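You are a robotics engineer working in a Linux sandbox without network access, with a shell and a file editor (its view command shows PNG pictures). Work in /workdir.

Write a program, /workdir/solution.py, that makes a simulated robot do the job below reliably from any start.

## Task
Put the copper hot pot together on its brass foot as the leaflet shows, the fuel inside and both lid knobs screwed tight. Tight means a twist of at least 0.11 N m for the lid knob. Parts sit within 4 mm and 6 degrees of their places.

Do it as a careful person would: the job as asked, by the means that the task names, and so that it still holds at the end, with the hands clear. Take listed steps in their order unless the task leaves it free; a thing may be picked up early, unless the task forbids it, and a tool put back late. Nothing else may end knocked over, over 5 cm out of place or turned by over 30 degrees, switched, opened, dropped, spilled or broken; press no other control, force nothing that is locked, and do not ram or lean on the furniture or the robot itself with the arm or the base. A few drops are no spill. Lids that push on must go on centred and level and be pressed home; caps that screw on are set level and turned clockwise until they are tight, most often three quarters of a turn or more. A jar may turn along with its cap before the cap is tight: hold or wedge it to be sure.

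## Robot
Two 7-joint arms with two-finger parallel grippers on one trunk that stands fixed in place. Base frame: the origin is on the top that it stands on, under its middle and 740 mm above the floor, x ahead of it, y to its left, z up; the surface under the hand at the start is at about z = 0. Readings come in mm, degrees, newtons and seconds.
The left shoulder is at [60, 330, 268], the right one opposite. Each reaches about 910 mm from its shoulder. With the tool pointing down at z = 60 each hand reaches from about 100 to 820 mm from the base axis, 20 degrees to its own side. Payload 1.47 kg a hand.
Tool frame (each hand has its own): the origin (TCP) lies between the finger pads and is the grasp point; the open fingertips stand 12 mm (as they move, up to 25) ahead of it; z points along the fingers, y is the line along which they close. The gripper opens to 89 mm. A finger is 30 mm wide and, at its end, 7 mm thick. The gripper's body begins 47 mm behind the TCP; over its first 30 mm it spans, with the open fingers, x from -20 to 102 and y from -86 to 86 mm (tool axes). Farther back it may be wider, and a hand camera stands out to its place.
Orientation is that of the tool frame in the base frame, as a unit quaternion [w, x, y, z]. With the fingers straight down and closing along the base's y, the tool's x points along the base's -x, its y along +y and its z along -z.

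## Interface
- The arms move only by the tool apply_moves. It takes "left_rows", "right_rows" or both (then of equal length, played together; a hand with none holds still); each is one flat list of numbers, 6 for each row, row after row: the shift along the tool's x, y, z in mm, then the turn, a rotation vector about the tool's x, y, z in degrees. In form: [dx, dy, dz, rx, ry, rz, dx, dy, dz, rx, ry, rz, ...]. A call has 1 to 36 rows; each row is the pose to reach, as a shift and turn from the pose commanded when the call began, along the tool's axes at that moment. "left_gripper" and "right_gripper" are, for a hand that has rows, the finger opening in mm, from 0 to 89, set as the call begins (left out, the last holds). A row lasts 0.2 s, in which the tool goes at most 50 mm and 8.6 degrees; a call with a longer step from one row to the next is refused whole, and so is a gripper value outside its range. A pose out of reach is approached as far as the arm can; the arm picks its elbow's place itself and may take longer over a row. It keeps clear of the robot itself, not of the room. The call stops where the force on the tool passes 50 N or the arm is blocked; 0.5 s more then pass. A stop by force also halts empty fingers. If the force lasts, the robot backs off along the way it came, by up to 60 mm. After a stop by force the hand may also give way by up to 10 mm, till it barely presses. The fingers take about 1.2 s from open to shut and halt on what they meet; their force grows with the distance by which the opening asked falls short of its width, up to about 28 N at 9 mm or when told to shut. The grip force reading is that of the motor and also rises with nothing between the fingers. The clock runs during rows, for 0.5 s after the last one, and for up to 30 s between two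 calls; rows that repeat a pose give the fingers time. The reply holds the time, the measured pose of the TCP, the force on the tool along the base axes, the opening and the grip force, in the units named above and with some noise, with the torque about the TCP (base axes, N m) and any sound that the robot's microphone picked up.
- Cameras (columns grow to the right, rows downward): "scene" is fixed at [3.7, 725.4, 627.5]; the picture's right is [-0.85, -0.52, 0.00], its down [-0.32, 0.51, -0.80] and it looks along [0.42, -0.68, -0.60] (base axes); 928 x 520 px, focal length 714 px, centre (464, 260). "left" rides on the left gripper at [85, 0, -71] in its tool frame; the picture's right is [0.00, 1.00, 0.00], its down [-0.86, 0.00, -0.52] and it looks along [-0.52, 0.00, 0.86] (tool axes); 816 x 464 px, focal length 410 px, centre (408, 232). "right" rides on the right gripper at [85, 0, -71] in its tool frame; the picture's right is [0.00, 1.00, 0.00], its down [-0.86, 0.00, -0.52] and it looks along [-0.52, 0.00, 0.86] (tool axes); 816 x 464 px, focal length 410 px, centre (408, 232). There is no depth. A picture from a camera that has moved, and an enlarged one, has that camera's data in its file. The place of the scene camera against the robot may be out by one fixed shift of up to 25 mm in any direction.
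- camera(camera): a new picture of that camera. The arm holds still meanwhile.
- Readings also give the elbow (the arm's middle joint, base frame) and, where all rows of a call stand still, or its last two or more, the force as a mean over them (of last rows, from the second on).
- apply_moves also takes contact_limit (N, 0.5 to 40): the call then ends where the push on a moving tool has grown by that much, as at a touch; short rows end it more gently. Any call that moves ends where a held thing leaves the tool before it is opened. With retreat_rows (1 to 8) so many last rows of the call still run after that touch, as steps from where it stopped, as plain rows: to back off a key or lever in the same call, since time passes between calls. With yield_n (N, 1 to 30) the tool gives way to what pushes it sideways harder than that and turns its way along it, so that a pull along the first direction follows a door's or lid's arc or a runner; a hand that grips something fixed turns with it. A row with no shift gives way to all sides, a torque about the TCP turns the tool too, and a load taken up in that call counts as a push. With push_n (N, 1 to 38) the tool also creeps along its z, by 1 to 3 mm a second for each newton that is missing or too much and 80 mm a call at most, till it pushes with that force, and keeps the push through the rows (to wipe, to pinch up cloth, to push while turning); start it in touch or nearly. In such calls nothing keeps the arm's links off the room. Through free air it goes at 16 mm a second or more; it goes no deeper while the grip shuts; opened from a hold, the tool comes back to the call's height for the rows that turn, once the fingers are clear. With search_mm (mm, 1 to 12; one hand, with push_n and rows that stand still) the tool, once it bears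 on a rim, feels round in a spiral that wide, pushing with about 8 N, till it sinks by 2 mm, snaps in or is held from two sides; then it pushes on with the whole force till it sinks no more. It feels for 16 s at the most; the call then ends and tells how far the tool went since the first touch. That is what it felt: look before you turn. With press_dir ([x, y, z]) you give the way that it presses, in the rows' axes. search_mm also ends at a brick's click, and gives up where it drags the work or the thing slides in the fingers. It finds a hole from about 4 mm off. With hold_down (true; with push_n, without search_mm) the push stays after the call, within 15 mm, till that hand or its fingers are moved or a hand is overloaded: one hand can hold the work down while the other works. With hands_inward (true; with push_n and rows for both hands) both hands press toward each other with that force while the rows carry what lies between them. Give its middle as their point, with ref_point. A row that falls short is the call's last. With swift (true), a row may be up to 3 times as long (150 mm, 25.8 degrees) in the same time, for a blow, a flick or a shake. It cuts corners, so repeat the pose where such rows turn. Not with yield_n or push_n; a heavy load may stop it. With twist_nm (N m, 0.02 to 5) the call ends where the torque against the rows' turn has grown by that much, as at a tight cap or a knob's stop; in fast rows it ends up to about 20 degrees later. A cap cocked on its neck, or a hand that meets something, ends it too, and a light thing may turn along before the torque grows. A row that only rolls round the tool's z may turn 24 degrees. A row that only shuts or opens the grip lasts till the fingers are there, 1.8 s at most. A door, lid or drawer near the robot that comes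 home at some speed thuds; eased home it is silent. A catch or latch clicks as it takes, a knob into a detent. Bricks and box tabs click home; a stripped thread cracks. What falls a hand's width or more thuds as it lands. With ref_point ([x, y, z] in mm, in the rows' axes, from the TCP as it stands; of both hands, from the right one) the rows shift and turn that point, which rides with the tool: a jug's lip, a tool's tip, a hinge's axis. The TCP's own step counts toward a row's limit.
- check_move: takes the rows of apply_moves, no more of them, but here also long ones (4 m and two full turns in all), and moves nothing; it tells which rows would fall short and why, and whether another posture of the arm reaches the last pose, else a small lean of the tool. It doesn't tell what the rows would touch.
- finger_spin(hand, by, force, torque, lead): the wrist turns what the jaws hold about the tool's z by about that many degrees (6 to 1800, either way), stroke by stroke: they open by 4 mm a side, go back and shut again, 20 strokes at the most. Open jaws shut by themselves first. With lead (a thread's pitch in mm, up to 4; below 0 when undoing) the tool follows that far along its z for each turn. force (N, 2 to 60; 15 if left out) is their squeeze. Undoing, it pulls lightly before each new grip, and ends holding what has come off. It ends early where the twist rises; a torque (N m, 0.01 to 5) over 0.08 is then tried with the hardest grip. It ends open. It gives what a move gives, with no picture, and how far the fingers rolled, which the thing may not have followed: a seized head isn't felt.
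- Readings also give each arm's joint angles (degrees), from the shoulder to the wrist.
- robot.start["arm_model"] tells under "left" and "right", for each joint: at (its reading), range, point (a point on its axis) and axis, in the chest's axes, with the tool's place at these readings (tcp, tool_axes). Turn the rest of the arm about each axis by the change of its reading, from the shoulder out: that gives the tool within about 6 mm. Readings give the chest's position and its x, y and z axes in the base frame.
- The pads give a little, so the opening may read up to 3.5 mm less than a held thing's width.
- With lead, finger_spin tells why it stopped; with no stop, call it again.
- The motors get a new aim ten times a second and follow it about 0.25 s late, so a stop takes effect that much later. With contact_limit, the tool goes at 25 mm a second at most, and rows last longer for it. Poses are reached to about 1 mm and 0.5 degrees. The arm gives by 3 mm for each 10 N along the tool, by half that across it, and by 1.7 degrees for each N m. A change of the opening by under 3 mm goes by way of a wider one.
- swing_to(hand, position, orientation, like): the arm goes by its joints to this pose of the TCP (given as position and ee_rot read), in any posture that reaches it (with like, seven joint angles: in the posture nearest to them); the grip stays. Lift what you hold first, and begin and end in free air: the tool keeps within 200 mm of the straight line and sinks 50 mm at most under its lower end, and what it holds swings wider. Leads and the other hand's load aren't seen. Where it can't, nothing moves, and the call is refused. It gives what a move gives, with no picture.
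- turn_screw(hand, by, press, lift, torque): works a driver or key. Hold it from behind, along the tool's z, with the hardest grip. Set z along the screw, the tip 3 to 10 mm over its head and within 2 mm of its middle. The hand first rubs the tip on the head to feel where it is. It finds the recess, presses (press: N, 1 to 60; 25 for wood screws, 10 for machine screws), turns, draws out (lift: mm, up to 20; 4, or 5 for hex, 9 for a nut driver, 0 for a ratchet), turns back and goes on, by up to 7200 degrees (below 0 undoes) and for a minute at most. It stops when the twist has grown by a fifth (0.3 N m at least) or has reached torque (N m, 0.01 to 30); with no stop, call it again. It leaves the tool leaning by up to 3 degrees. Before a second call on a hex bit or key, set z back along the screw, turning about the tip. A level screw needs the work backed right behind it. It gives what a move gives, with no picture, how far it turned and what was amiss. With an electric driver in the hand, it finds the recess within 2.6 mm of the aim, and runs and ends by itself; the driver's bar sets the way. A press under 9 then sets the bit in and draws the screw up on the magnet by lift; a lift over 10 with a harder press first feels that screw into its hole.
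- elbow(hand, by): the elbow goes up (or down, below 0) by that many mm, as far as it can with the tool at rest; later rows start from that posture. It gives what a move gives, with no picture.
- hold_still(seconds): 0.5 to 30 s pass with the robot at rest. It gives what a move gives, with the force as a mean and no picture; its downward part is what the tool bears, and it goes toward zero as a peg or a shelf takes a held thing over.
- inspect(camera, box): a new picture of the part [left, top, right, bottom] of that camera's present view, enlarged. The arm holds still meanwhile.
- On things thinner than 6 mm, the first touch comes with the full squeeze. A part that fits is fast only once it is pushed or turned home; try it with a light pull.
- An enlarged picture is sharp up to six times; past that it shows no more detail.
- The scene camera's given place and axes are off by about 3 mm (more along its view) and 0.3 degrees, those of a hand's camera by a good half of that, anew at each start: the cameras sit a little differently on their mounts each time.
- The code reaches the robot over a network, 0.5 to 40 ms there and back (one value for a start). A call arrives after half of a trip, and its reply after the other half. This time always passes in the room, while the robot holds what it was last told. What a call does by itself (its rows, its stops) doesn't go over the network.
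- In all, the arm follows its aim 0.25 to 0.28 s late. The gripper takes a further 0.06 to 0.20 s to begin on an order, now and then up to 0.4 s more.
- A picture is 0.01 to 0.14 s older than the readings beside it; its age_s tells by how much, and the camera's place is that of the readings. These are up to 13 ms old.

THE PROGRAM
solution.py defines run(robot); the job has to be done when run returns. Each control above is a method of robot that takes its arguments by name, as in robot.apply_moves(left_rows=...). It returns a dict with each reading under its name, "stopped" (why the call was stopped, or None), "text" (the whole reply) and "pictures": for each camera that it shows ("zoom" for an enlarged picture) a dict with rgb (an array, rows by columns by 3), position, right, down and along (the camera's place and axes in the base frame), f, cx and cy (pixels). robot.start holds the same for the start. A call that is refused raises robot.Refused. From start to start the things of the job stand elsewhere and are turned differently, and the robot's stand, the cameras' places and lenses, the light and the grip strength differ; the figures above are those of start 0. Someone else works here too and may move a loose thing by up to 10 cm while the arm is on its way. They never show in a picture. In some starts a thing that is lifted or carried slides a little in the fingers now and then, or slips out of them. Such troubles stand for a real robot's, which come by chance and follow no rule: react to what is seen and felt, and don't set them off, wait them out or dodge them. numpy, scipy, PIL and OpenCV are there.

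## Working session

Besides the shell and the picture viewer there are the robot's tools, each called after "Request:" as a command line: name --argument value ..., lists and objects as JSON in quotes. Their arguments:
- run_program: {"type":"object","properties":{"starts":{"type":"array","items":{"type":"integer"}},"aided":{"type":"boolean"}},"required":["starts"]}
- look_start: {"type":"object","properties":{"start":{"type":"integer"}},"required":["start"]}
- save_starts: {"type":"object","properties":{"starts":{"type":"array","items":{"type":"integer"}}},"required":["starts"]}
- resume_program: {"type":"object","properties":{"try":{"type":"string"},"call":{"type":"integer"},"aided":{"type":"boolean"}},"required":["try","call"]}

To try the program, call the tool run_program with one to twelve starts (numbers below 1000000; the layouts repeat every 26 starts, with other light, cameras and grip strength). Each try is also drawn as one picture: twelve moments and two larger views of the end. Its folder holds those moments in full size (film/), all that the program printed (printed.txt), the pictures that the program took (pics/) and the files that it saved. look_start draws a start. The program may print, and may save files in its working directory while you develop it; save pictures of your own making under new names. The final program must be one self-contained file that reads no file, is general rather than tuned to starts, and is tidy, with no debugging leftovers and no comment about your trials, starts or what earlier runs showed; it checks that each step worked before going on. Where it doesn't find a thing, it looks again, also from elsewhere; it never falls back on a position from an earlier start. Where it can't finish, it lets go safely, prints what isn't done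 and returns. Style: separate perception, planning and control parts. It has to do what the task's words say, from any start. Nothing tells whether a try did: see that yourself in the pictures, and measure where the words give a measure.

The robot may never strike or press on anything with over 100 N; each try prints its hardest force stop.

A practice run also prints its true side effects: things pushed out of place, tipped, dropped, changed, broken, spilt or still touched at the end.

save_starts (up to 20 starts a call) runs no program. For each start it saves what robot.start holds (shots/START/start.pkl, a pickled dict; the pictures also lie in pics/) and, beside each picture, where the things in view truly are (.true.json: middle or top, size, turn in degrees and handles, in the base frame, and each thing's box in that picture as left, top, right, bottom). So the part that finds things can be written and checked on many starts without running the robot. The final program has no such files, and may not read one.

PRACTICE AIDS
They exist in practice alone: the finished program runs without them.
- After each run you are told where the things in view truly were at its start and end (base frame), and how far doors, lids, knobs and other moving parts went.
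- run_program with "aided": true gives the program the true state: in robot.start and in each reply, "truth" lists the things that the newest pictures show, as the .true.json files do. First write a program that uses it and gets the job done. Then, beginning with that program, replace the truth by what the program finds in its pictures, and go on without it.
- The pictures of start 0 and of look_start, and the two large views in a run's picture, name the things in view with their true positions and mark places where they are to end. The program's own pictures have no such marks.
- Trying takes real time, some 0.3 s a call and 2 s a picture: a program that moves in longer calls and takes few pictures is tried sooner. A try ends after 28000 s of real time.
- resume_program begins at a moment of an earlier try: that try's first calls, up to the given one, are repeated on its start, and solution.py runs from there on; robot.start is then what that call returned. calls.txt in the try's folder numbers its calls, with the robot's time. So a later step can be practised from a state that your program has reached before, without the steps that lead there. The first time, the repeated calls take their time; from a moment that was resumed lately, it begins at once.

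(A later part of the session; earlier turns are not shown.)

```bash
cd /workdir && cat src/20_fit.py src/30_find.py
```

```text
# ======================================================================================
# Perception: pictures, and fitting rims to them
# ======================================================================================

def sample(image, pixels):
    """Bilinear look-up; zero outside the picture."""
    count = pixels.size // 2
    table = np.resize((pixels - 0.5).astype(np.float32), (count // 1024 + 1, 1024, 2))
    values = cv2.remap(image, table, None, cv2.INTER_LINEAR).reshape(-1, *image.shape[2:])
    return values[:count].reshape(pixels.shape[:-1] + image.shape[2:])


def hidden_by_body(points, eye, body):
    """Which sight lines cross the body: each is cut with the cones of its profile."""
    to_body = body.pose.inverse()
    start = to_body(points)
    length = np.linalg.norm(to_body(eye) - start, axis=1, keepdims=True)
    way = (to_body(eye) - start) / length
    r0, z0 = np.array(body.shape.profile, float).T
    r1, z1 = np.roll(r0, -1), np.roll(z0, -1)
    z1 = np.where(z1 == z0, z1 + 0.01, z1)
    slope = (r1 - r0) / (z1 - z0)
    radius, growth = r0 + slope * (start[:, 2:] - z0), slope * way[:, 2:]
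    a = (way[:, :2] ** 2).sum(1, keepdims=True) - growth ** 2
    b = (start[:, :2] * way[:, :2]).sum(1, keepdims=True) - radius * growth
    c = (start[:, :2] ** 2).sum(1, keepdims=True) - radius ** 2
    hidden = np.zeros(len(points), bool)
    with np.errstate(invalid="ignore", divide="ignore"):
        for sign in (1, -1):
            t = (sign * np.sqrt(b * b - a * c) - b) / a
            share = (start[:, 2:] + t * way[:, 2:] - z0) / (z1 - z0)
            hidden |= ((t > 0.8) & (t < length) & (share >= 0) & (share <= 1)).any(1)
    return hidden


def hidden_by_boxes(points, eye, boxes):
    way = (eye - points)[:, None] + 1e-9
    low, high = ((boxes[:, i] - points[:, None]) / way for i in (0, 1))
    enter, leave = np.minimum(low, high).max(2), np.maximum(low, high).min(2)
    return ((enter < leave) & (leave > 0) & (enter < 1)).any(1)


def edge_directions(along_x, along_y, floor):
    """Edges of a colour gradient as doubled-angle vectors, whose length levels off at 1."""
    xx, yy, xy = ((a * b).sum(2) for a, b in ((along_x, along_x), (along_y, along_y), (along_x, along_y)))
    return np.dstack([xx - yy, 2 * xy]) / (xx + yy + floor ** 2)[..., None]


def doubled(normals):
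    x, y = normals[..., 0], normals[..., 1]
    return np.stack([x * x - y * y, 2 * x * y], -1)


class View:
    """A hand camera's picture, with the hand as it stood."""

    def __init__(self, picture, mount, tool, opening):
        self.rgb = picture["rgb"]
        self.focal = picture["f"]
        self.centre = np.array([picture["cx"], picture["cy"]])
        self.size = np.array(self.rgb.shape[1::-1])
        self.camera = tool @ mount
        self.tool = tool
        self.opening = opening

    def project(self, points):
        local = (points - self.camera.p) @ self.camera.R
        return self.centre + self.focal * local[..., :2] / np.maximum(local[..., 2:], 1.0)

    def scale(self, point):
        """Pixels to a millimetre at that point."""
        return self.focal / max((point - self.camera.p) @ self.camera.axis, 1.0)

    def sees(self, points, bodies=()):
        pixels = self.project(points)
        seen = ((pixels > 4) & (pixels < self.size - 4)).all(1)
        to_tool = self.tool.inverse()
        seen &= ~hidden_by_boxes(to_tool(points), to_tool(self.camera.p), finger_boxes(self.opening))
        for body in bodies:
            seen &= ~hidden_by_body(points, self.camera.p, body)
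        return seen

    def normals(self, points, tangents):
        along = unit(self.project(points + 0.1 * tangents) - self.project(points))
        return np.stack([along[..., 1], -along[..., 0]], -1)

    @cached_property
    def tones(self):
        return cv2.GaussianBlur(np.sqrt(self.rgb.astype(np.float32) / 255), (0, 0), 1.0)

    @cached_property
    def gradient(self):
        return tuple(cv2.Sobel(self.tones, cv2.CV_32F, i, 1 - i, scale=1 / 8) for i in (1, 0))

    @cached_property
    def edge_floor(self):
        """The gradient that stands clear of this picture's grain."""
        along_x, along_y = (g[::3, ::3] for g in self.gradient)
        return max(0.003, 2.5 * float(np.median(np.sqrt((along_x ** 2 + along_y ** 2).sum(2)))))

    @cached_property
    def directions(self):
        return edge_directions(*self.gradient, self.edge_floor)

    @cached_property
    def tint(self):
        """Each pixel's colour against the mat's."""
        logs = np.log(cv2.GaussianBlur(self.rgb.astype(np.float32), (0, 0), 1.0) + 4)
        tint = cv2.transform(logs, np.array([[-1, 1, 0], [0, 1, -1], [1 / 3, 1 / 3, 1 / 3]]))
        some = tint[::4, ::4].reshape(-1, 3)
        mat = np.array([*MAT_CHROMA, np.median(some[:, 2])])
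        for window in (0.2, 0.12, 0.1):
            alike = np.linalg.norm(some[:, :2] - mat[:2], axis=1) < window
            if alike.sum() > 200:
                mat = np.median(some[alike], 0)
        return tint - mat.astype(np.float32)

    @cached_property
    def mat(self):
        """1 where the picture shows the bare mat."""
        return (np.hypot(self.tint[..., 0], self.tint[..., 1]) < 0.13).astype(np.float32)

    def nearest_edges(self, pixels, normals, reach):
        """The subpixel edge along each normal, and whether there is one."""
        steps = np.arange(-reach - 0.25, reach + 0.26, 0.25)
        line = pixels[:, None] + steps[:, None] * normals[:, None]
        along_x, along_y = (sample(g, line) for g in self.gradient)
        nx, ny = normals[:, None, :1], normals[:, None, 1:]
        across = np.linalg.norm(along_x * nx + along_y * ny, axis=2)
        askew = np.linalg.norm(along_x * ny - along_y * nx, axis=2)
        peak = np.zeros(across.shape, bool)
        peak[:, 1:-1] = (across[:, 1:-1] >= across[:, :-2]) & (across[:, 1:-1] > across[:, 2:])
        peak &= (across > 0.7 * self.edge_floor) & (askew < 0.5 * across)
        merit = peak * np.sqrt(across) * np.exp(-0.5 * (steps / (0.7 * reach)) ** 2)
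        return pixels + steps[merit.argmax(1)][:, None] * normals, peak.any(1)


def rim_points(shape):
    """Points and tangents on the shape's rims, in its own frame."""
    points, tangents = [], []
    for radius, height in shape.rims:
        angles = np.linspace(0, 360, int(np.clip(3 * radius, 48, 120)), endpoint=False)
        points.append(radius * heading(angles) + height * UP)
        tangents.append(heading(angles + 90))
    return np.concatenate(points), np.concatenate(tangents)


def visible_rims(view, shape, pose, others):
    points, tangents = rim_points(shape)
    seen = view.sees(pose(points), [Body(shape, pose), *others])
    return points[seen], tangents[seen]


@dataclass
class Fit:
    """A fitted pose; support is the share of the rim points in sight that lie on an edge."""
    pose: Pose
    support: float
    points: int


def grid(*ranges):
    return np.stack(np.meshgrid(*ranges, indexing="ij"), -1).reshape(-1, len(ranges))


def span(half, step):
    count = int(round(half / step))
    return np.arange(-count, count + 1) * step


def best_shifts(view, shape, pose, others, shifts, step, count=1):
    """Those of the shifts, a few steps apart, that best lay the rims along the picture's edges."""
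    points, tangents = visible_rims(view, shape, pose, others)
    if len(points) < 12:
        return []
    thin = slice(None, None, 1 + len(points) // 160)
    points, tangents = pose(points[thin]), tangents[thin] @ pose.R.T
    blur = max(0.45 * step * view.scale(pose.p), 0.3)
    field = cv2.GaussianBlur(view.directions, (0, 0), blur)
    wanted = doubled(view.normals(points, tangents))
    scores = (sample(field, view.project(points + shifts[:, None])) * wanted).sum(2).mean(1)
    found = []
    for _ in range(count):
        best = scores.argmax()
        found.append((float(scores[best]), pose.shifted(shifts[best])))
        scores[np.linalg.norm(shifts - shifts[best], axis=1) < 2.5 * step] = -1
    return found


class RimEdges:
    """The picture's edges next to a part's rims; tells how far a pose lies off them."""

    def __init__(self, view, shape, pose, others, reach):
        points, tangents = visible_rims(view, shape, pose, others)
        self.view, self.in_sight = view, len(points)
        self.scale = view.scale(pose(UP * shape.height))
        self.points, self.edges, self.normals = points, np.zeros((0, 2)), np.zeros((0, 2))
        if len(points):
            normals = view.normals(pose(points), tangents @ pose.R.T)
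            edges, found = view.nearest_edges(view.project(pose(points)), normals, max(reach * self.scale, 1.5))
            self.points, self.edges, self.normals = points[found], edges[found], normals[found]

    def gaps(self, pose):
        return ((self.view.project(pose(self.points)) - self.edges) * self.normals).sum(1) / self.scale

    def hits(self, pose):
        return int((abs(self.gaps(pose)) < max(0.3, 0.8 / self.scale)).sum())


def refine(view, shape, pose, others, slack, frame=np.eye(3)):
    """Least-squares fit of the rims to the nearest edges.

    slack tells how freely the part may shift along, and turn about, each axis of frame.
    """
    slack = np.array(slack, float)
    free = slack > 0
    pivot = pose(UP * shape.height)

    def moved(values):
        change = np.zeros(6)
        change[free] = values
        return pose.turned(turn(frame @ change[3:]), pivot).shifted(frame @ change[:3])

    values = np.zeros(free.sum())
    for reach in (0.9, 0.7, 0.5, 0.5):
        edges = RimEdges(view, shape, moved(values), others, reach)
        if len(edges.points) < 12:
            return Fit(pose, 0.0, edges.in_sight)
        values = least_squares(lambda v: np.r_[edges.gaps(moved(v)) / 0.12, v / slack[free]],
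                               values, loss="soft_l1", max_nfev=8).x
    return Fit(moved(values), edges.hits(moved(values)) / edges.in_sight, edges.in_sight)


def best_fit(fits, pose):
    return max(fits, key=lambda fit: fit.support, default=Fit(pose, 0.0, 0))


def fit_standing(view, shape, guess, others=(), search=8.0, slack=(5, 5, 1, 0, 0, 0)):
    """Locate an upright part that stands within search of the guess."""
    step = max(search / 16, 0.5)
    fits = []
    for _, rough in best_shifts(view, shape, guess, others, grid(span(search, step), span(search, step), [0]), step, 3):
        near = grid(span(step + 0.5, 0.5), span(step + 0.5, 0.5), span(min(2 * slack[2], 3), 1.0))
        for _, close in best_shifts(view, shape, rough, others, near, 0.5):
            fits.append(refine(view, shape, close, others, slack))
    return best_fit(fits, guess)


def fit_held(view, shape, guess, others=(), search=3.0, swing=0.0):
    """Locate a part between the fingers, where it can slide along the pads and swing about them."""
    frame = view.tool.R
    pivot = view.tool(UP * (fingertip_reach(view.opening) - 5))
    shifts = grid(span(search, 0.75), span(0.75, 0.75), span(search, 0.75)) @ frame.T
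    rough = [found for angle in span(swing, 3.0)
             for found in best_shifts(view, shape, guess.turned(turn(frame[:, 1] * angle), pivot), others, shifts, 0.75, 2)]
    rough.sort(key=lambda found: -found[0])
    return best_fit([refine(view, shape, pose, others, (3, 1, 3, 2, 4, 0), frame) for _, pose in rough[:4]], guess)


def rod_outlines(view, rod, pose, yaws, bodies):
    """For each yaw of the part: pixels and normals of its two rods' outlines, and which are in sight."""
    turns = pose.R @ turn(np.add.outer(yaws, (0, 180)).reshape(-1, 1) * UP)
    middles = np.einsum("tij,pj->tpi", turns, rod.points) + pose.p
    tangents = unit(np.gradient(middles, axis=1))
    sideways = rod.radius * unit(np.cross(tangents, middles - view.camera.p))
    points = np.stack([middles + sideways, middles - sideways], 1).reshape(len(yaws), 2, -1, 3)
    tangents = np.stack([tangents, tangents], 1).reshape(points.shape)
    seen = view.sees(points.reshape(-1, 3), bodies).reshape(points.shape[:-1])
    return view.project(points), view.normals(points, tangents), seen


def fit_yaw(view, body, rod, others=(), search=90.0):
    """Turn a located part about its axis till its rods lie on the picture's edges."""
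    yaws = span(search, 0.75)
    pixels, normals, seen = rod_outlines(view, rod, body.pose, yaws, [body, *others])
    agreement = (sample(view.directions, pixels) * doubled(normals)).sum(-1) * seen
    yaw = yaws[(agreement.sum((1, 2)) / (seen.sum((1, 2)) + len(rod.points))).argmax()]
    scale = view.scale(body.pose.p)
    for reach in (1.2, 0.7, 0.5):
        pixels, normals, seen = rod_outlines(view, rod, body.pose, np.array([yaw, yaw + 0.1]), [body, *others])
        (here, beside), normals, seen = pixels[:, seen[0]], normals[0, seen[0]], seen[0]
        if len(here) < 8:
            return Fit(body.pose, 0.0, len(here))
        edges, found = view.nearest_edges(here, normals, max(reach * scale, 1.5))
        gaps, rates = ((edges - here) * normals).sum(1)[found], ((beside - here) * normals).sum(1)[found] / 0.1
        change = least_squares(lambda v: np.r_[gaps - rates * v[0], v], [0.0], loss="soft_l1", f_scale=0.2 * scale).x[0]
        yaw += change
    hits = (abs(gaps - rates * change) < max(0.4 * scale, 1.0)).sum()
    return Fit(body.pose @ upright([0, 0, 0], yaw), hits / len(here), len(here))


def fit_mount(views, body, poses, others, mount):
    """The camera's pose on the hand that makes several views of one standing part agree."""
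    edges = [RimEdges(view, body.shape, pose, others, 0.5) for view, pose in zip(views, poses)]
    middle = np.mean([pose.p for pose in poses], 0)
    height = body.pose.p[2] if body.pose.p[2] > 3 else 0.0

    def unpack(values):
        return mount @ Pose(values[:3], turn(values[3:6])), upright([values[6], values[7], height])

    def gaps(values):
        trial, pose = unpack(values)
        for view in views:
            view.camera = view.tool @ trial
        return np.concatenate([e.gaps(pose) / 0.3 for e in edges] + [values[:6] / (0.5, 0.5, 0.5, 0.05, 0.05, 0.05)])

    values = least_squares(gaps, np.r_[np.zeros(6), middle[:2]], loss="soft_l1").x
    mount, pose = unpack(values)
    return mount, pose.p, 0.3 * float(np.median(abs(gaps(values))))


# ======================================================================================
# Perception: finding parts on the table
# ======================================================================================

TABLE_LOW, TABLE_HIGH = np.array([-40.0, -560.0]), np.array([720.0, 860.0])


def circle(radius, height, count):
    return radius * heading(np.linspace(0, 360, count, endpoint=False)) + height * UP


def likeness(view, shape, places):
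    """How well each place shows the part's colour with bare mat all round it."""
    radius, height = shape.patch
    result = np.zeros(len(places))
    middles = places + height * UP
    pixels = view.project(middles)
    near = ((pixels > 0) & (pixels < view.size)).all(1) & (np.linalg.norm(middles - view.camera.p, axis=1) < 850)
    places = places[near, None]
    pixels = view.project(places + circle(radius, height, 10))
    inside = ((pixels > 0) & (pixels < view.size)).all(2)
    colour = sample(view.tint, pixels).sum(1) / np.maximum(inside.sum(1), 1)[:, None]
    alike = np.exp(-0.5 * (((colour - shape.tint) / (0.16, 0.12, 0.3)) ** 2).sum(1))
    covered = (inside - sample(view.mat, pixels)).mean(1)
    around = sample(view.mat, view.project(places + circle(shape.radius + 9, height, 12))).mean(1)
    result[near] = alike * covered * around
    return result


def find_candidates(views, shape, taken=(), count=5):
    """Where the part may stand, as (merit, pose), the likeliest first."""
    step = min(shape.radius / 3, 7)
    places = grid(*(np.arange(low, high, step) for low, high in zip(TABLE_LOW, TABLE_HIGH)), [0])
    for body in taken:
        places = places[np.linalg.norm((places - body.pose.p)[:, :2], axis=1) > 0.7 * (body.shape.radius + shape.radius)]
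    scores = np.array([likeness(view, shape, places) for view in views])
    merits = np.sort(scores, 0)[-2:].sum(0)
    search = 0.25 * shape.radius + 6
    shifts = grid(span(search, 1.5), span(search, 1.5), [0])
    candidates = []
    for _ in range(count):
        best = merits.argmax()
        if merits[best] < 0.1:
            break
        found = [found for index in np.argsort(-scores[:, best])[:2] if scores[index, best] > 0.03
                 for found in best_shifts(views[index], shape, upright(places[best]), (), shifts, 1.5)]
        if found:
            candidates.append((merits[best] * max(edges for edges, _ in found), found[0][1]))
        merits[np.linalg.norm(places - places[best], axis=1) < 1.2 * shape.radius + 8] = 0
    return sorted(candidates, key=lambda candidate: -candidate[0])
```

```bash
cd /workdir && cat src/40_plan.py src/50_arm.py
```

```text
# ======================================================================================
# Planning: the steps, the free room, grasps and paths
# ======================================================================================

@dataclass(frozen=True)
class Grip:
    width: float            # of the part where the fingers close on it
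    tips: float             # height of the fingertips on the part
    offset: float = 0.0     # of the hand from the part's axis, along the closing line

    @property
    def open(self):
        return self.width + 16


GRIPS = {
    CUP: Grip(52, 12), TABLET: Grip(39, 10.5), STAND: Grip(5, 42, offset=43), BOWL: Grip(41, 63.5),
    CHIMNEY: Grip(42.5, 52), LID: Grip(59, 20), KNOB: Grip(25, 10), DAMPER: Grip(16, 17)}


@dataclass(frozen=True)
class Step:
    shape: Shape
    base: Shape             # the part that carries it
    seat: float             # height of its underside over that part's


STEPS = (
    Step(CUP, FOOT, 6), Step(TABLET, CUP, 3), Step(STAND, FOOT, 6), Step(BOWL, STAND, 50),
    Step(CHIMNEY, BOWL, 62.3), Step(LID, BOWL, 50.2), Step(KNOB, LID, 9.5), Step(KNOB, LID, 9.5),
    Step(DAMPER, CHIMNEY, 62))

YAWS = np.arange(-180.0, 180.0, 15.0)
WRIST_BACK, WRIST_INWARD = 247.0, 76.0      # from the TCP to the wrist's middle


def tool_yaw(pose):
    return azimuth(pose.R[:, 1]) + 90


@lru_cache
def hand_points(opening):
    """Points on the outside of the fingers, the palm, the camera and the wrist, in the tool frame."""
    tip, inner = fingertip_reach(opening), opening / 2
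    finger = ((inner, tip), (inner + 8, tip), (inner + 15, tip - 15), (inner + 30, tip - 38), (inner + 42, -47))
    fingers = [(x, side * y, z) for x in (-16, 0, 16) for side in (1, -1) for y, z in finger]
    return np.concatenate([fingers, grid((-38, 38), (-50, -17, 17, 50), [-77]), grid((55, 80, 106), (-20, 20), [-55]),
                           circle(50, -150, 8), circle(60, 40 - WRIST_BACK, 8)])


def underside(shape):
    return np.concatenate([circle(share * shape.radius, 0, 12) for share in (0.3, 0.7, 1.05)])


class Room:
    """How high things may stand at each place: unknown ones as high as no picture saw past them."""
    CELL, CEILING, MARGIN = 8.0, 280.0, 8.0

    def __init__(self):
        axes = [np.arange(low, high, self.CELL) for low, high in zip(TABLE_LOW, TABLE_HIGH)]
        self.cells = grid(*axes, [0]).reshape(len(axes[0]), len(axes[1]), 3)
        self.unseen = np.full(self.cells.shape[:2], self.CEILING)
        self.heights = self.unseen

    def carve(self, view, bodies):
        """A sight line that ends on the mat or on a known body has run through free air."""
        clear = cv2.medianBlur(view.mat, 5)
        for body in bodies:
            outline = body.pose(np.concatenate([circle(body.shape.radius + 12, z, 16) for z in (0, body.shape.height)]))
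            if ((outline - view.camera.p) @ view.camera.axis > 20).all():
                cv2.fillConvexPoly(clear, cv2.convexHull(view.project(outline).astype(np.int32)), 1.0)
        for height in np.arange(0, self.CEILING, 20):
            free = sample(clear, view.project(self.cells + height * UP)) > 0.99
            self.unseen[free] = np.minimum(self.unseen[free], height)
        self.heights = cv2.dilate(self.unseen, np.ones((3, 3)))

    def depths(self, points, bodies):
        """How far each point lies under the top of what stands at its place."""
        index = np.round((points[:, :2] - TABLE_LOW) / self.CELL).astype(int)
        tops = self.heights[tuple(np.clip(index, 0, np.array(self.heights.shape) - 1).T)]
        for body in bodies:
            middle = body.middle
            over = np.linalg.norm((points - middle)[:, :2], axis=1) < body.half_width + self.MARGIN
            tops = np.maximum(tops, over * (2 * middle[2] - body.bottom))
        return tops - points[:, 2]

    def risk(self, pose, points, bodies):
        return float(np.clip(self.depths(pose(points), bodies), 0, 15).sum()) / 60

    def free_places(self, shape, bodies):
        """Places on the mat with room for the part and the fingers round it."""
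        room = np.array([self.depths(self.cells.reshape(-1, 3), bodies) <= 0], np.uint8).reshape(self.heights.shape)
        return self.cells[cv2.distanceTransform(room, cv2.DIST_L2, 5) * self.CELL > shape.radius + 25]


def ramp(value, easy, limit):
    return max(0.0, (value - easy) / (limit - easy)) ** 2


def strain(shoulder, pose):
    """0 for a pose that the arm takes with ease, 1 about at its limits."""
    wrist = pose(-WRIST_BACK * UP)
    stretch = np.hypot(level_distance(wrist, shoulder) - WRIST_INWARD, wrist[2] - shoulder[2])
    twist = abs(wrap(tool_yaw(pose) - azimuth(wrist - shoulder)))
    gap = np.linalg.norm((pose(hand_points(40)) - shoulder)[:, :2], axis=1).min()
    return ramp(stretch, 560, 650) + ramp(stretch, 120, 95) + ramp(twist, 120, 172) + ramp(gap, 120, 70)


def grasp_pose(shape, pose, yaw, lean=0.0):
    """The tool's pose round a part at that pose."""
    grip, axes = GRIPS[shape], tool_down(yaw, lean)
    tips = max(grip.tips, 3 + 16 * abs(np.sin(np.radians(lean))))
    level = Pose(pose.p + tips * UP + grip.offset * axes[:, 1] - fingertip_reach(grip.width) * axes[:, 2], axes)
    return level.turned(turn_between(UP, pose.axis), pose.p)


def viewpoint(point, distance, yaw, lean=0.0):
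    """The tool pose that has the point in the middle of the picture at that distance."""
    axes = tool_down(yaw, lean)
    return Pose(point - axes @ CAMERA_MOUNT(distance * UP), axes)


def close_view(body, yaw):
    """A tool pose that shows the whole part, and the near side of a wide one."""
    point = body.middle + (body.middle[2] - body.bottom) * UP + max(body.shape.radius - 45, 0) * heading(yaw)
    return viewpoint(point, max(190, 3 * body.shape.radius), yaw)


def stud_place(lid, side):
    return lid.pose(STUD_CIRCLE * heading(side))


def line_path(start, goal, step=45.0, turn_step=8.0):
    rotation = rotation_vector(goal.R @ start.R.T)
    count = int(max(1, np.ceil(np.linalg.norm(goal.p - start.p) / step), np.ceil(np.linalg.norm(rotation) / turn_step)))
    return [Pose(start.p + share * (goal.p - start.p), turn(share * rotation) @ start.R)
            for share in np.arange(1, count + 1) / count]


def arc_path(shoulder, start, goal, wrist, step=45.0, turn_step=8.0):
    """Poses that go round the arm's base, turning the wrist the way that stays in its range.

    wrist is about how far the hand is turned, at the start, from pointing its camera outward.
    """
    ends = []
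    for pose, near in ((start, wrist), (goal, 0.0)):
        bearing = azimuth(pose.p - shoulder)
        yaw = bearing + near + wrap(tool_yaw(pose) - bearing - near)
        lean = rotation_vector(tool_down(yaw).T @ pose.R)
        ends.append([level_distance(pose.p, shoulder), bearing, pose.p[2], yaw, *lean])
    first, last = np.array(ends)
    change = abs(last - first)
    length = np.linalg.norm([change[0], max(first[0], last[0]) * np.radians(change[1]), change[2]])
    count = int(max(1, np.ceil(length / step), np.ceil(np.linalg.norm(change[3:]) / turn_step)))
    return [Pose([*(shoulder + radius * heading(bearing))[:2], z], tool_down(yaw) @ turn(lean))
            for radius, bearing, z, yaw, *lean in np.linspace(first, last, count + 1)[1:]]


def route(shoulder, start, goal, wrist, room, points, bodies):
    """An arc to the goal, raised so that these points of the tool frame pass over everything."""
    arc = [start, *arc_path(shoulder, start, goal, wrist)]
    height = 15 + max(pose.p[2] + room.depths(pose(points), bodies).max() for pose in arc)
    raised = [pose.shifted(max(height - pose.p[2], 0) * UP) for pose in arc]
    return line_path(start, raised[0]) + raised[1:] + line_path(raised[-1], goal)


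# ======================================================================================
# Control: one arm
# ======================================================================================

class Setback(Exception):
    """Something did not work out, and can be tried again."""


class Arm:
    """Moves are rows from the commanded pose, so the arm keeps track of that as its aim."""

    def __init__(self, robot, name, readings):
        self.robot, self.name, self.readings = robot, name, readings
        model = robot.start["arm_model"][name]
        self.shoulder = np.add(model["point"][1], readings["chest position"])
        self.side = float(np.sign(self.shoulder[1]))
        self.wrist_sense = -np.sign(np.dot(model["axis"][-1], model["tool_axes"][2]))
        self.lens = robot.start["pictures"][name]
        self.mount = CAMERA_MOUNT
        self.calibrated = self.parked = self.at_rest = False
        self.aim = self.tool

    def call(self, control, **arguments):
        reply = getattr(self.robot, control)(**arguments)
        self.readings.update(reply)
        return reply

    def reading(self, key):
        return self.readings[f"{self.name}_{key}"]

    @property
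    def tool(self):
        w, x, y, z = self.reading("ee_rot")
        return Pose(self.reading("position"), Rotation.from_quat([x, y, z, w]).as_matrix())

    @property
    def opening(self):
        return float(self.reading("grip_width"))

    @property
    def wrist(self):
        return self.wrist_sense * self.reading("joint angles")[-1]

    def rows(self, poses):
        to_aim = self.aim.inverse()
        steps = [to_aim @ pose for pose in poses]
        return {f"{self.name}_rows": [round(float(v), 4) for step in steps for v in (*step.p, *rotation_vector(step.R))]}

    def can_reach(self, poses):
        """Whether the arm can go round to the first pose and on through the others."""
        path = arc_path(self.shoulder, self.aim, poses[0], self.wrist, 150, 40) + list(poses[1:])
        return "fall short" not in self.call("check_move", **self.rows(path))["text"]

    def follow(self, poses, opening=None, **options):
        """Play the poses, one a row; returns why the arm stopped early, or None."""
        if opening is not None:
            options[f"{self.name}_gripper"] = float(np.clip(opening, 0, MAX_OPENING))
        self.parked = self.at_rest = False
        for first in range(0, len(poses), 36):
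            rows = poses[first:first + 36]
            stopped = self.call("apply_moves", **self.rows(rows), **options)["stopped"]
            self.aim = rows[-1]
            if "push_n" in options:
                self.aim = self.aim.shifted(self.aim.axis * ((self.tool.p - self.aim.p) @ self.aim.axis))
            miss = self.aim.inverse() @ self.tool
            if not stopped and (np.linalg.norm(miss.p) > 10 or np.linalg.norm(rotation_vector(miss.R)) > 6):
                stopped = "the arm fell short"
            if stopped:
                self.aim = self.tool
                return stopped
        return None

    def move(self, poses, opening=None, **options):
        stopped = self.follow(poses, opening, **options)
        if stopped:
            raise Setback(stopped)

    def line(self, goal, step=25.0, **options):
        self.move(line_path(self.aim, goal, step), **options)

    def rise(self, height, **options):
        self.line(self.aim.shifted(height * UP), **options)

    def lower(self, goal, gentle=15.0):
        """Go down to the goal, slowly at the end; returns why it stopped, as at a touch."""
        slow = goal.shifted(np.clip(self.aim.p[2] - goal.p[2], 0, gentle) * UP)
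        return self.follow(line_path(self.aim, slow, 5.0, 2.0) + line_path(slow, goal, 2.0), contact_limit=4)

    def set_fingers(self, opening):
        self.follow([self.aim], opening)

    def rest(self):
        """Let the arm come to rest, and bring the aim a little nearer to where it is."""
        if not self.at_rest:
            self.follow([self.aim])
            miss = self.aim.inverse() @ self.tool
            self.aim = self.aim @ Pose(0.3 * miss.p, turn(0.3 * rotation_vector(miss.R)))
            self.at_rest = True

    def settle(self, goal, point, tolerance):
        """Each move lands a little differently: repeat it till a point of the tool frame is on target."""
        for _ in range(8):
            self.line(goal)
            self.rest()
            if level_distance(self.tool(point), goal(point)) < tolerance:
                break

    def twist(self):
        """The mean torque against a clockwise turn."""
        torques = []
        for _ in range(4):
            self.follow([self.aim])
            torques.append(self.reading("wrist_torque")[2])
        return float(np.mean(torques))

    def look(self, point=None, radius=None):
        """A picture of the hand's camera, enlarged round the point if one is given."""
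        self.rest()
        if point is None:
            picture = self.call("camera", camera=self.name)["pictures"][self.name]
        else:
            size = np.array(self.lens["rgb"].shape[1::-1])
            *offset, depth = (self.tool @ self.mount).inverse()(point)
            half = size * np.clip(self.lens["f"] * radius / depth / size[1], 1 / 12, 1 / 2)
            middle = np.clip((self.lens["cx"], self.lens["cy"]) + self.lens["f"] * np.array(offset) / depth, half, size - half)
            box = [int(round(v)) for v in (*(middle - half), *(middle + half))]
            picture = self.call("inspect", camera=self.name, box=box)["pictures"]["zoom"]
        return View(picture, self.mount, self.tool, self.opening)

    def look_at(self, body, margin=12.0):
        return self.look(body.middle, np.hypot(body.shape.radius, 0.3 * body.shape.height) + margin)
```

```bash
cd /workdir && cat src/60_task.py
```

```text
# ======================================================================================
# Control: the job
# ======================================================================================

SEEN = 0.6                  # least support of a fit that is believed
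TIGHT = 0.17                # the twist that a knob is given; 0.11 is asked
THREAD = 900.0              # a knob runs freely for at least this many degrees
ATTEMPTS = 6


class Unfinished(Exception):
    """The job cannot go on."""


@dataclass
class Transfer:
    """One way to take a part from where it is to where it goes."""
    cost: float
    arm: Arm
    yaw: float
    lean: float
    final_yaw: float
    target: np.ndarray
    stroke: float = 0.0     # how far the hand can turn clockwise there


@dataclass
class Load:
    """A part in a hand; held is its pose in the tool frame."""
    arm: Arm
    shape: Shape
    held: Pose

    @property
    def body(self):
        return Body(self.shape, self.arm.tool @ self.held)

    def tool_for(self, pose):
        return pose @ self.held.inverse()


class Assembly:
    def __init__(self, robot):
        readings = dict(robot.start)
        self.arms = [Arm(robot, name, readings) for name in ("right", "left")]
        self.room = Room()
        self.loose = []         # parts that are still to be fitted, where they were last seen
        self.built = []         # the pot so far, from the foot up
        self.load = None

    # ---- what is where ---------------------------------------------------------------

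    def part(self, shape):
        return next(body for body in self.built if body.shape is shape)

    def others(self, body=None):
        return [other for other in self.loose + self.built if other is not body]

    def near(self, body):
        return [other for other in self.others(body) if level_distance(other.pose.p, body.pose.p) < 200]

    def cost(self, arm, pose, opening, bodies):
        return strain(arm.shoulder, pose) + self.room.risk(pose, hand_points(opening), bodies)

    def view_cost(self, arm, pose):
        wrist = wrap(tool_yaw(pose) - azimuth(pose.p - arm.shoulder))
        return self.cost(arm, pose, MAX_OPENING, self.others()) + 0.002 * abs(wrist - arm.wrist)

    # ---- getting about ---------------------------------------------------------------

    def use(self, arm):
        for other in self.arms:
            if other is not arm and not other.parked:
                self.park(other)

    def park(self, arm):
        bearing = 60 * arm.side
        wrist = np.clip(arm.wrist, -100, 100)
        self.travel(arm, Pose([*(arm.shoulder + 330 * heading(bearing))[:2], 330], tool_down(bearing + wrist)))
        arm.parked = True

    def travel(self, arm, goal):
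        """Go there over everything in the way; an empty hand opens once it has risen."""
        points, opening = hand_points(MAX_OPENING), MAX_OPENING
        if self.load and self.load.arm is arm:
            points = np.concatenate([hand_points(GRIPS[self.load.shape].width), self.load.held(underside(self.load.shape))])
            opening = None
        arm.move(route(arm.shoulder, arm.aim, goal, arm.wrist, self.room, points, self.others()), opening)

    def go_and_see(self, arm, body, yaws=YAWS):
        self.use(arm)
        self.travel(arm, min((close_view(body, yaw) for yaw in yaws), key=lambda pose: self.view_cost(arm, pose)))
        return arm.look_at(body, 25)

    def best_arm(self, *points):
        """The arm that reaches all of these places with most ease."""
        def effort(arm):
            poses = [Pose(point + 60 * UP, tool_down(azimuth(point - arm.shoulder))) for point in points]
            return sum(strain(arm.shoulder, pose) for pose in poses) + 0.2 * arm.parked
        return min(self.arms, key=effort)

    # ---- finding things --------------------------------------------------------------

    def scan(self, arm, radius, bearing):
        yaw = bearing + 90 * arm.side
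        self.travel(arm, Pose([*(arm.shoulder + radius * heading(bearing))[:2], 400], tool_down(yaw)))
        return arm.look()

    def survey(self, radius=350.0, shift=0.0):
        """Wide pictures of the whole table, taken by each arm as it swings outward."""
        views = []
        for arm in self.arms:
            for bearing in np.arange(-30, 100 if arm.side > 0 else 20, 40):
                views.append(self.scan(arm, radius, (bearing + shift) * arm.side))
            if arm.side < 0:
                self.park(arm)
        return views

    def take_stock(self):
        """Find all the parts, the surest first so that no place is given to two of them."""
        views = self.survey()
        wanted = [FOOT] + [step.shape for step in STEPS]
        found = [(merit, shape, pose) for shape in dict.fromkeys(wanted) for merit, pose in find_candidates(views, shape)]
        for merit, shape, pose in sorted(found, key=lambda entry: -entry[0]):
            body = Body(shape, pose)
            if merit > 0.2 and shape in wanted and not any(body.overlaps(other) for other in self.loose):
                wanted.remove(shape)
                self.loose.append(body)
        bases = [Body(ARM_BASE, upright([*arm.shoulder[:2], 0])) for arm in self.arms]
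        for view in views:
            self.room.carve(view, self.loose + bases)

    def search_views(self, place):
        """Ever more pictures: round the place where a part was, then of the whole table."""
        if place is not None:
            arm = self.best_arm(place)
            self.use(arm)
            views = []
            for turn_by in (0, 80):
                poses = [viewpoint(place, 400, yaw) for yaw in YAWS if abs(wrap(yaw - tool_yaw(arm.aim))) >= turn_by]
                self.travel(arm, min(poses, key=lambda pose: self.view_cost(arm, pose)))
                views.append(arm.look())
                yield views
        for radius, shift in ((350, 0), (430, 15), (280, -10)):
            self.use(self.arms[0])
            yield self.survey(radius, shift)

    def examine(self, body, arm, yaws=YAWS):
        """Look closely at a part that stands on the table; True if it is there."""
        fit = fit_standing(self.go_and_see(arm, body, yaws), body.shape, body.pose, self.near(body), search=16)
        if fit.support >= SEEN:
            body.pose = fit.pose
        return fit.support >= SEEN

    def search(self, shape, place):
        ruled_out = []
        for views in self.search_views(place):
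            for merit, pose in find_candidates(views, shape, self.others() + ruled_out)[:2]:
                body = Body(shape, pose)
                if merit > 0.15:
                    if self.examine(body, self.best_arm(pose.p)):
                        self.loose.append(body)
                        return body
                    ruled_out.append(body)
        raise Unfinished(f"the {shape.name} is not to be found")

    def calibrate(self, arm):
        """Find the camera's true pose on the hand from three views of a wide part."""
        def views_of(body, yaw):
            point = body.pose(body.shape.height * UP)
            return [viewpoint(point, distance, yaw + turn_by) for turn_by, distance in ((-90, 225), (0, 300), (90, 225))]

        def cost(body, yaw):
            return sum(self.view_cost(arm, pose) for pose in views_of(body, yaw)) + 0.5 * (body.shape is not FOOT)

        wide = [body for body in self.loose + self.built[-3:] + self.built[:-3][::-1] if body.shape in (FOOT, BOWL, LID)]
        wide = [body for body in wide if not any(other.bottom > body.bottom + 30 and other.shape.radius > 70 for other in self.near(body))]
        body, yaw = min(((body, yaw) for body in wide for yaw in YAWS[::2]), key=lambda option: cost(*option))
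        poses = views_of(body, yaw)
        self.use(arm)
        views, fits = [], []
        for pose in poses[::-1] if arm.wrist > 0 else poses:
            self.travel(arm, pose)
            views.append(arm.look_at(body, 20))
            fits.append(fit_standing(views[-1], body.shape, body.pose, self.near(body), search=12))
            if fits[-1].support < SEEN:
                self.loose = [other for other in self.loose if other is not body]
                raise Setback(f"the {body.shape.name} is not where it was")
        mount, place, spread = fit_mount(views, body, [fit.pose for fit in fits], self.near(body), arm.mount)
        if spread > 0.3:
            raise Setback("the views for the camera's place do not agree")
        arm.mount, arm.calibrated = mount, True
        body.pose = Pose(place, body.pose.R)

    # ---- choosing how ----------------------------------------------------------------

    def transfers(self, body, targets, leans, wanted_yaw=None):
        """All ways to bring the part to one of the targets, the cheapest first."""
        shape, grip = body.shape, GRIPS[body.shape]
        others = self.others(body)
        options = []
        for arm, lean in product(self.arms, leans):
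            def pick_cost(yaw):
                return (self.cost(arm, grasp_pose(shape, body.pose, yaw, lean), grip.open, others)
                        + 0.5 * self.view_cost(arm, close_view(body, yaw)))

            @lru_cache(None)
            def place_cost(index, yaw):
                around = [other for other in others if other not in self.built or targets[index][2] == 0]
                return self.cost(arm, grasp_pose(shape, upright(targets[index]), yaw, lean), grip.open, around)

            for yaw in YAWS:
                cost = pick_cost(yaw) + 0.04 * abs(lean) + 0.3 * arm.parked
                finals = YAWS if wanted_yaw is None else yaw + wanted_yaw - body.pose.yaw + np.array([0, 180])
                for (index, target), final in product(enumerate(targets), finals):
                    twists = [wrap(a - azimuth(p - arm.shoulder)) for a, p in ((yaw, body.pose.p), (final, target))]
                    total = cost + place_cost(index, final) + 0.002 * abs(twists[0] - twists[1])
                    options.append(Transfer(total, arm, yaw, lean, final, target))
        return sorted(options, key=lambda option: option.cost)

    def strokes(self, arm, place, outward):
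        """(cost, first yaw, sweep) of the turns that keep the fingers clear of the chimney."""
        options = []
        for first, sweep in ((40, 80), (40, 50), (10, 50), (40, 25), (-15, 25)):
            ends = [grasp_pose(KNOB, upright(place), outward + first - by) for by in (0, sweep)]
            twists = [wrap(tool_yaw(pose) - azimuth(pose.p - arm.shoulder)) for pose in ends]
            if twists[0] > twists[1]:
                cost = sum(self.cost(arm, pose, GRIPS[KNOB].open, self.loose) for pose in ends)
                options.append((cost + 0.03 * (80 - sweep), outward + first, sweep))
        return options

    def knob_transfers(self, body, studs):
        """All ways to bring a knob to one of the studs, given as (place, outward azimuth)."""
        others = self.others(body)
        options = []
        for arm in self.arms:
            turns = [(place, *stroke) for place, outward in studs for stroke in self.strokes(arm, place, outward)]
            for yaw in YAWS:
                cost = (self.cost(arm, grasp_pose(KNOB, body.pose, yaw), GRIPS[KNOB].open, others)
                        + 0.5 * self.view_cost(arm, close_view(body, yaw)) + 0.3 * arm.parked)
                options += [Transfer(cost + more, arm, yaw, 0.0, first, place, sweep) for place, more, first, sweep in turns]
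        return sorted(options, key=lambda option: option.cost)

    def best_stud_line(self):
        """The direction for the handles and studs that suits the arms that will screw the knobs on."""
        middle = self.part(FOOT).pose.p + 115 * UP
        knobs = [body.pose.p for body in self.loose if body.shape is KNOB]
        arms = [self.best_arm(middle, *knobs[index:index + 1]) for index in (0, 1)]

        def cost(yaw):
            return sum(min((stroke[0] for stroke in self.strokes(arm, middle + STUD_CIRCLE * heading(side), side)), default=9)
                       for arm, side in zip(arms, (yaw, yaw + 180)))
        return min(YAWS, key=cost)

    def first_in_reach(self, body, options):
        """The first of the options that the arm can truly do, or None."""
        @lru_cache(None)
        def can_pick(arm, yaw, lean):
            grasp = grasp_pose(body.shape, body.pose, yaw, lean)
            return arm.can_reach([grasp.shifted(100 * UP), grasp.shifted(-2 * UP)])

        @lru_cache(None)
        def can_place(arm, target, yaw, lean, stroke):
            ends = [grasp_pose(body.shape, upright(np.subtract(target, 3 * UP)), yaw - by, lean) for by in (0, stroke)]
            return arm.can_reach([ends[0].shifted(100 * UP), *ends])

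        for option in options:
            if option.cost > options[0].cost + 4 or can_pick.cache_info().misses + can_place.cache_info().misses > 40:
                break
            self.use(option.arm)
            if can_pick(option.arm, option.yaw, option.lean) and can_place(
                    option.arm, tuple(option.target), option.final_yaw, option.lean, option.stroke):
                return option
        return None

    def plan(self, step, body, yaw_known):
        base = self.part(step.base)
        if step.shape is KNOB:
            studs = [(stud_place(base, side) + step.seat * UP, base.pose.yaw + side) for side in (0, 180)]
            screwed = [other.pose.p for other in self.built if other.shape is KNOB]
            studs = [stud for stud in studs if all(level_distance(stud[0], place) > 30 for place in screwed)]
            return self.first_in_reach(body, self.knob_transfers(body, studs))
        wanted_yaw = None
        if yaw_known:
            wanted_yaw = base.pose.yaw if step.shape is LID else self.best_stud_line()
        return self.first_in_reach(body, self.transfers(body, [base.pose.p + step.seat * UP], (0, 10, -10), wanted_yaw))

    # ---- taking and putting ----------------------------------------------------------

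    def measure_yaw(self, arm, body, view=None):
        """Find the lid's studs or the bowl's handles; a handle shows well only from its own side."""
        rod = STUD if body.shape is LID else HANDLE
        for _ in range(4):
            view = view or arm.look_at(body, 25)
            placed = fit_standing(view, body.shape, body.pose, self.near(body), search=3)
            fit = fit_yaw(view, Body(body.shape, placed.pose), rod, self.near(body))
            facing = abs(wrap(fit.pose.yaw - tool_yaw(view.tool), 180)) < 35
            if fit.support >= 0.5 and fit.points >= 20 and (facing or rod is STUD):
                body.pose = fit.pose
                return
            yaw = fit.pose.yaw if fit.support >= 0.4 and not facing else tool_yaw(view.tool) + 65
            view = self.go_and_see(arm, body, (yaw, yaw + 180))
        raise Setback(f"the fittings of the {body.shape.name} cannot be made out")

    def pick(self, body, transfer):
        arm, shape, grip = transfer.arm, body.shape, GRIPS[body.shape]
< truncated lines 307-337 >
... load.shape, load.body.pose, search=9, swing=18)
            fit = wide if wide.support > fit.support + 0.05 else fit
        if fit.support < SEEN or not self.holding():
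            raise Setback(f"the {load.shape.name} does not sit right in the fingers")
        if load.shape is LID:
            studs = fit_yaw(view, Body(LID, fit.pose), STUD, search=15)
            fit = studs if studs.support >= 0.5 and studs.points >= 20 else fit
        load.held = view.tool.inverse() @ fit.pose

    def remeasure(self, view, body):
        """Correct the place of a part of the pot, if enough of it is in sight."""
        fit = fit_standing(view, body.shape, body.pose, [self.load.body, *self.near(body)], search=3, slack=(2, 2, 0, 0, 0, 0))
        if fit.points >= 40 and fit.support >= SEEN:
            body.pose = fit.pose
        elif fit.points >= 100 and fit.support < 0.3:
            raise Setback(f"the {body.shape.name} is not where it was")

    def release(self):
        load, self.load = self.load, None
        load.arm.set_fingers(load.arm.opening + 14)
        body = Body(load.shape, load.body.pose)
        load.arm.rise(load.shape.height - GRIPS[load.shape].tips + 10, step=12)
        return body

    def seat(self, step, yaw):
        """Lower the part in the hand onto its base till it bears there."""
        load, base = self.load, self.part(step.base)
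        arm = load.arm
        top = max(body.pose.p[2] + body.shape.height for body in self.built)
        target = upright(base.pose.p + step.seat * UP, yaw)
        above = (top + 18 - target.p[2]) * UP
        self.travel(arm, load.tool_for(target.shifted(above)))
        for _ in range(3):
            view = arm.look_at(Body(load.shape, load.body.pose.shifted(-10 * UP)), 25)
            self.measure_load(view)
            self.remeasure(view, base)
            target = upright(base.pose.p + step.seat * UP, yaw)
            goal = load.tool_for(target)
            arm.line(goal.shifted(above))
            if step.shape is TABLET:
                fingertips = goal(hand_points(GRIPS[TABLET].width))[:, 2].min()
                if not arm.lower(goal.shifted((top + 1.5 - fingertips) * UP)) or load.body.pose.p[2] < top - 5:
                    return
            elif arm.lower(goal.shifted(-3.5 * UP)) and self.holding() and abs(load.body.pose.p[2] - target.p[2]) < 2.2:
                return
            print(f"The {step.shape.name} stopped {load.body.pose.p[2] - target.p[2]:.1f} mm over its seat.")
            arm.line(goal.shifted(above), step=10)
        raise Setback(f"the {step.shape.name} does not go home")

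    def put_down(self):
        """Stand the part in the hand on a free place of the mat."""
        load = self.load
        arm, body = load.arm, load.body
        places = self.room.free_places(load.shape, self.others())
        reach = np.linalg.norm((places - arm.shoulder)[:, :2], axis=1)
        way = np.linalg.norm((places - body.pose.p)[:, :2], axis=1) + 5 * np.maximum(abs(reach - 400) - 130, 0)
        goals = [load.tool_for(upright(place, body.pose.yaw + by)) for place in places[np.argsort(way)[:200:10]] for by in YAWS[::2]]
        goal = min(goals, key=lambda pose: self.view_cost(arm, pose))
        self.travel(arm, goal.shifted(30 * UP))
        arm.lower(goal.shifted(-4 * UP))
        self.loose.append(self.release())

    # ---- the knobs -------------------------------------------------------------------

    def start_knob(self, transfer, yaw):
        """Push the knob in the hand over its stud, down to where the thread begins."""
        load, lid = self.load, self.part(LID)
        arm = load.arm
        side = min((0, 180), key=lambda side: level_distance(stud_place(lid, side), transfer.target))

        def over_stud(height):
            return load.tool_for(upright(stud_place(lid, side) + height * UP, yaw))

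        self.travel(arm, over_stud(STUD_TIP + 13))
        for _ in range(4):
            self.remeasure(arm.look(), lid)
            view = arm.look(load.body.pose.p, 32)
            self.measure_load(view)
            stud = fit_yaw(view, lid, STUD, [load.body], search=4)
            if stud.support >= 0.5:
                lid.pose = stud.pose
            if (arm.tool.R @ load.held.axis)[2] < np.cos(np.radians(8)):
                raise Setback("the knob sits askew in the fingers")
            arm.settle(over_stud(STUD_TIP + 2), load.held.p, 0.4)
            arm.follow([arm.aim] * 12, push_n=6)
            if load.body.pose.p[2] - lid.pose.p[2] > STUD_TIP - 5.5:
                arm.follow([arm.aim] * 5, push_n=6, search_mm=2)
            if self.holding() and STUD_TIP - 11 < load.body.pose.p[2] - lid.pose.p[2] < STUD_TIP - 5.5:
                return
            print(f"The knob stopped {load.body.pose.p[2] - lid.pose.p[2]:.1f} mm over the lid's underside.")
            arm.line(over_stud(STUD_TIP + 13), step=8)
        raise Setback("the knob does not go over its stud")

    def screw_knob(self, transfer):
        """Turn the knob clockwise, stroke by stroke, till it is tight."""
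        arm, place = self.load.arm, self.load.body.pose.p
        first, sweep = transfer.final_yaw, transfer.stroke

        def turning(by, step):
            count = int(np.ceil(abs(by) / step))
            return [arm.aim.turned(turn(-by * share * UP), place) for share in np.arange(1, count + 1) / count]

        def left_to_turn():
            return wrap(tool_yaw(arm.tool) - first + sweep)

        turned = 0.0
        while turned < 2 * THREAD:
            stopped = arm.follow(turning(sweep, 7.5 if turned + sweep < THREAD else 3), push_n=2, twist_nm=0.07)
            while stopped and left_to_turn() > -3:
                twist = arm.twist()
                if twist >= TIGHT:
                    arm.follow(turning(-3.3, 1))        # the twist has pushed the lid off centre
                    return
                arm.follow(turning(np.clip((TIGHT + 0.02 - twist) / 0.015, 2, 5), 2.5))
            turned += sweep
            arm.set_fingers(GRIPS[KNOB].width + 8)
            regrip = grasp_pose(KNOB, upright(place - 1.5 * UP), first)
            arm.move(line_path(arm.aim, regrip, turn_step=16), swift=True)
            arm.set_fingers(0)
            if not self.holding():
                raise Setback("the knob is gone from its stud")
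        raise Setback("the knob does not come tight")

    # ---- the steps -------------------------------------------------------------------

    def check_fitted(self, arm, step, body):
        """Look at the part that was let go; True if it sits where it should."""
        base = self.part(step.base)
        view = self.go_and_see(arm, body, tool_yaw(arm.aim) + np.array([0, -30, 30]))
        if step.shape is KNOB:
            self.check_lid(arm.look(), base)
            side = min((0, 180), key=lambda side: level_distance(stud_place(base, side), body.pose.p))
            place = stud_place(base, side) + step.seat * UP
        else:
            place = base.pose.p + step.seat * UP
        fit = fit_standing(view, body.shape, upright(place, body.pose.yaw), self.near(body), search=6, slack=(5, 5, 1.5, 2, 2, 0))
        if fit.support < SEEN:
            return False
        off, high = level_distance(fit.pose.p, place), fit.pose.p[2] - place[2]
        level = fit_standing(view, body.shape, upright([*fit.pose.p[:2], place[2]], body.pose.yaw), self.near(body), 1.5, (2, 2, 0, 0, 0, 0))
        print(f"  {body.shape.name}: {off:.1f} mm off, {high:.1f} mm high, {fit.pose.tilt:.1f} degrees askew; {fit.support:.2f} {level.support:.2f}")
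        body.pose = fit.pose
        if off > 3 or abs(high) > 2.5 or fit.pose.tilt > 4:
            return False
        body.pose = level.pose
        if step.shape in (BOWL, LID):
            self.measure_yaw(arm, body, view)
        return step.shape is not LID or abs(wrap(body.pose.yaw - base.pose.yaw, 180)) < 3

    def check_lid(self, view, lid):
        fit = fit_standing(view, LID, lid.pose, self.near(lid), search=6, slack=(5, 5, 0, 0, 0, 0))
        if fit.support >= SEEN:
            lid.pose = fit.pose

    def fetch(self, step):
        """Find the step's part, look at it closely and choose how to take it."""
        foot = self.part(FOOT).pose.p
        known = sorted((body for body in self.loose if body.shape is step.shape), key=lambda body: -level_distance(body.pose.p, foot))
        body = known[0] if known else self.search(step.shape, None)
        for _ in range(3):
            transfer = self.plan(step, body, False)
            arm = transfer.arm if transfer else self.best_arm(body.pose.p)
            if not arm.calibrated:
                self.calibrate(arm)
            if not self.examine(body, arm, [transfer.yaw] if transfer else YAWS):
                print(f"The {step.shape.name} is not where it was.")
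                self.loose.remove(body)
                body = self.search(step.shape, body.pose.p)
                continue
            if step.shape in (BOWL, LID):
                self.measure_yaw(arm, body)
                transfer = self.plan(step, body, True)
            if transfer:
                return body, transfer
            self.bring_nearer(body)
            body = self.loose[-1]
        raise Setback(f"the {step.shape.name} cannot be taken")

    def bring_nearer(self, body):
        """Move a part that cannot go straight to the pot to a place from where it can."""
        arm = self.best_arm(self.part(FOOT).pose.p)
        places = self.room.free_places(body.shape, self.others())
        reach = np.linalg.norm((places - arm.shoulder)[:, :2], axis=1)
        way = np.linalg.norm(places - body.pose.p, axis=1) + 10 * np.maximum(abs(reach - 400) - 130, 0)
        transfer = self.first_in_reach(body, self.transfers(body, places[np.argsort(way)[:120:30]], (0, 15, -15, 30, -30, 42, -42)))
        if not transfer:
            raise Unfinished(f"the {body.shape.name} is out of reach")
        yaw = body.pose.yaw + transfer.final_yaw - transfer.yaw
        self.pick(body, transfer)
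        goal = self.load.tool_for(upright(transfer.target, yaw))
        self.travel(transfer.arm, goal.shifted(30 * UP))
        self.measure_load(transfer.arm.look_at(self.load.body))
        transfer.arm.lower(self.load.tool_for(upright(transfer.target - 3.5 * UP, yaw)))
        self.loose.append(self.release())

    def attempt(self, step):
        body, transfer = self.fetch(step)
        yaw = body.pose.yaw + transfer.final_yaw - transfer.yaw
        self.pick(body, transfer)
        if step.shape is KNOB:
            self.start_knob(transfer, yaw)
            self.screw_knob(transfer)
        else:
            self.seat(step, yaw)
        body = self.release()
        self.loose.append(body)
        if not self.check_fitted(transfer.arm, step, body):
            raise Setback(f"the {step.shape.name} does not sit right")
        self.loose.remove(body)
        self.built.append(body)

    def recover(self):
        """Free the hands after a setback."""
        if self.load and self.holding():
            self.put_down()
        elif self.load:
            self.loose.append(Body(self.load.shape, upright([*self.load.body.pose.p[:2], 0])))
            self.load = None
        for arm in self.arms:
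            if not arm.parked:
                if arm.opening < 75 and arm.reading("finger_force") > 5:
                    arm.set_fingers(arm.opening + 14)
                arm.follow(line_path(arm.aim, arm.aim.shifted(max(0, min(60, 300 - arm.aim.p[2])) * UP), 15))

    def find_foot(self):
        feet = [body for body in self.loose if body.shape is FOOT]
        foot = feet[0] if feet else self.search(FOOT, None)
        arm = self.best_arm(foot.pose.p, *[body.pose.p for body in self.loose if body.shape is CUP])
        if not arm.calibrated:
            self.calibrate(arm)
        self.loose.remove(foot)
        self.built.append(foot)

    def persist(self, action, name):
        for _ in range(ATTEMPTS):
            try:
                return action()
            except Setback as setback:
                print(f"Setback: {setback}.")
                self.recover()
        raise Unfinished(f"{name} failed {ATTEMPTS} times")

    def build(self):
        self.persist(self.take_stock, "the survey")
        self.persist(self.find_foot, "finding the foot")
        for step in STEPS:
            self.persist(lambda: self.attempt(step), f"fitting the {step.shape.name}")
            print(f"The {step.shape.name} is fitted.")


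def run(robot):
    job = Assembly(robot)
    try:
        job.build()
        print("The hot pot is together.")
    except (Unfinished, Setback) as reason:
        left = ", ".join(step.shape.name for step in STEPS[max(len(job.built) - 1, 0):])
        print(f"Not done: {left}; {reason}.")
    for arm in job.arms:
        if not arm.parked:
            job.park(arm)
```

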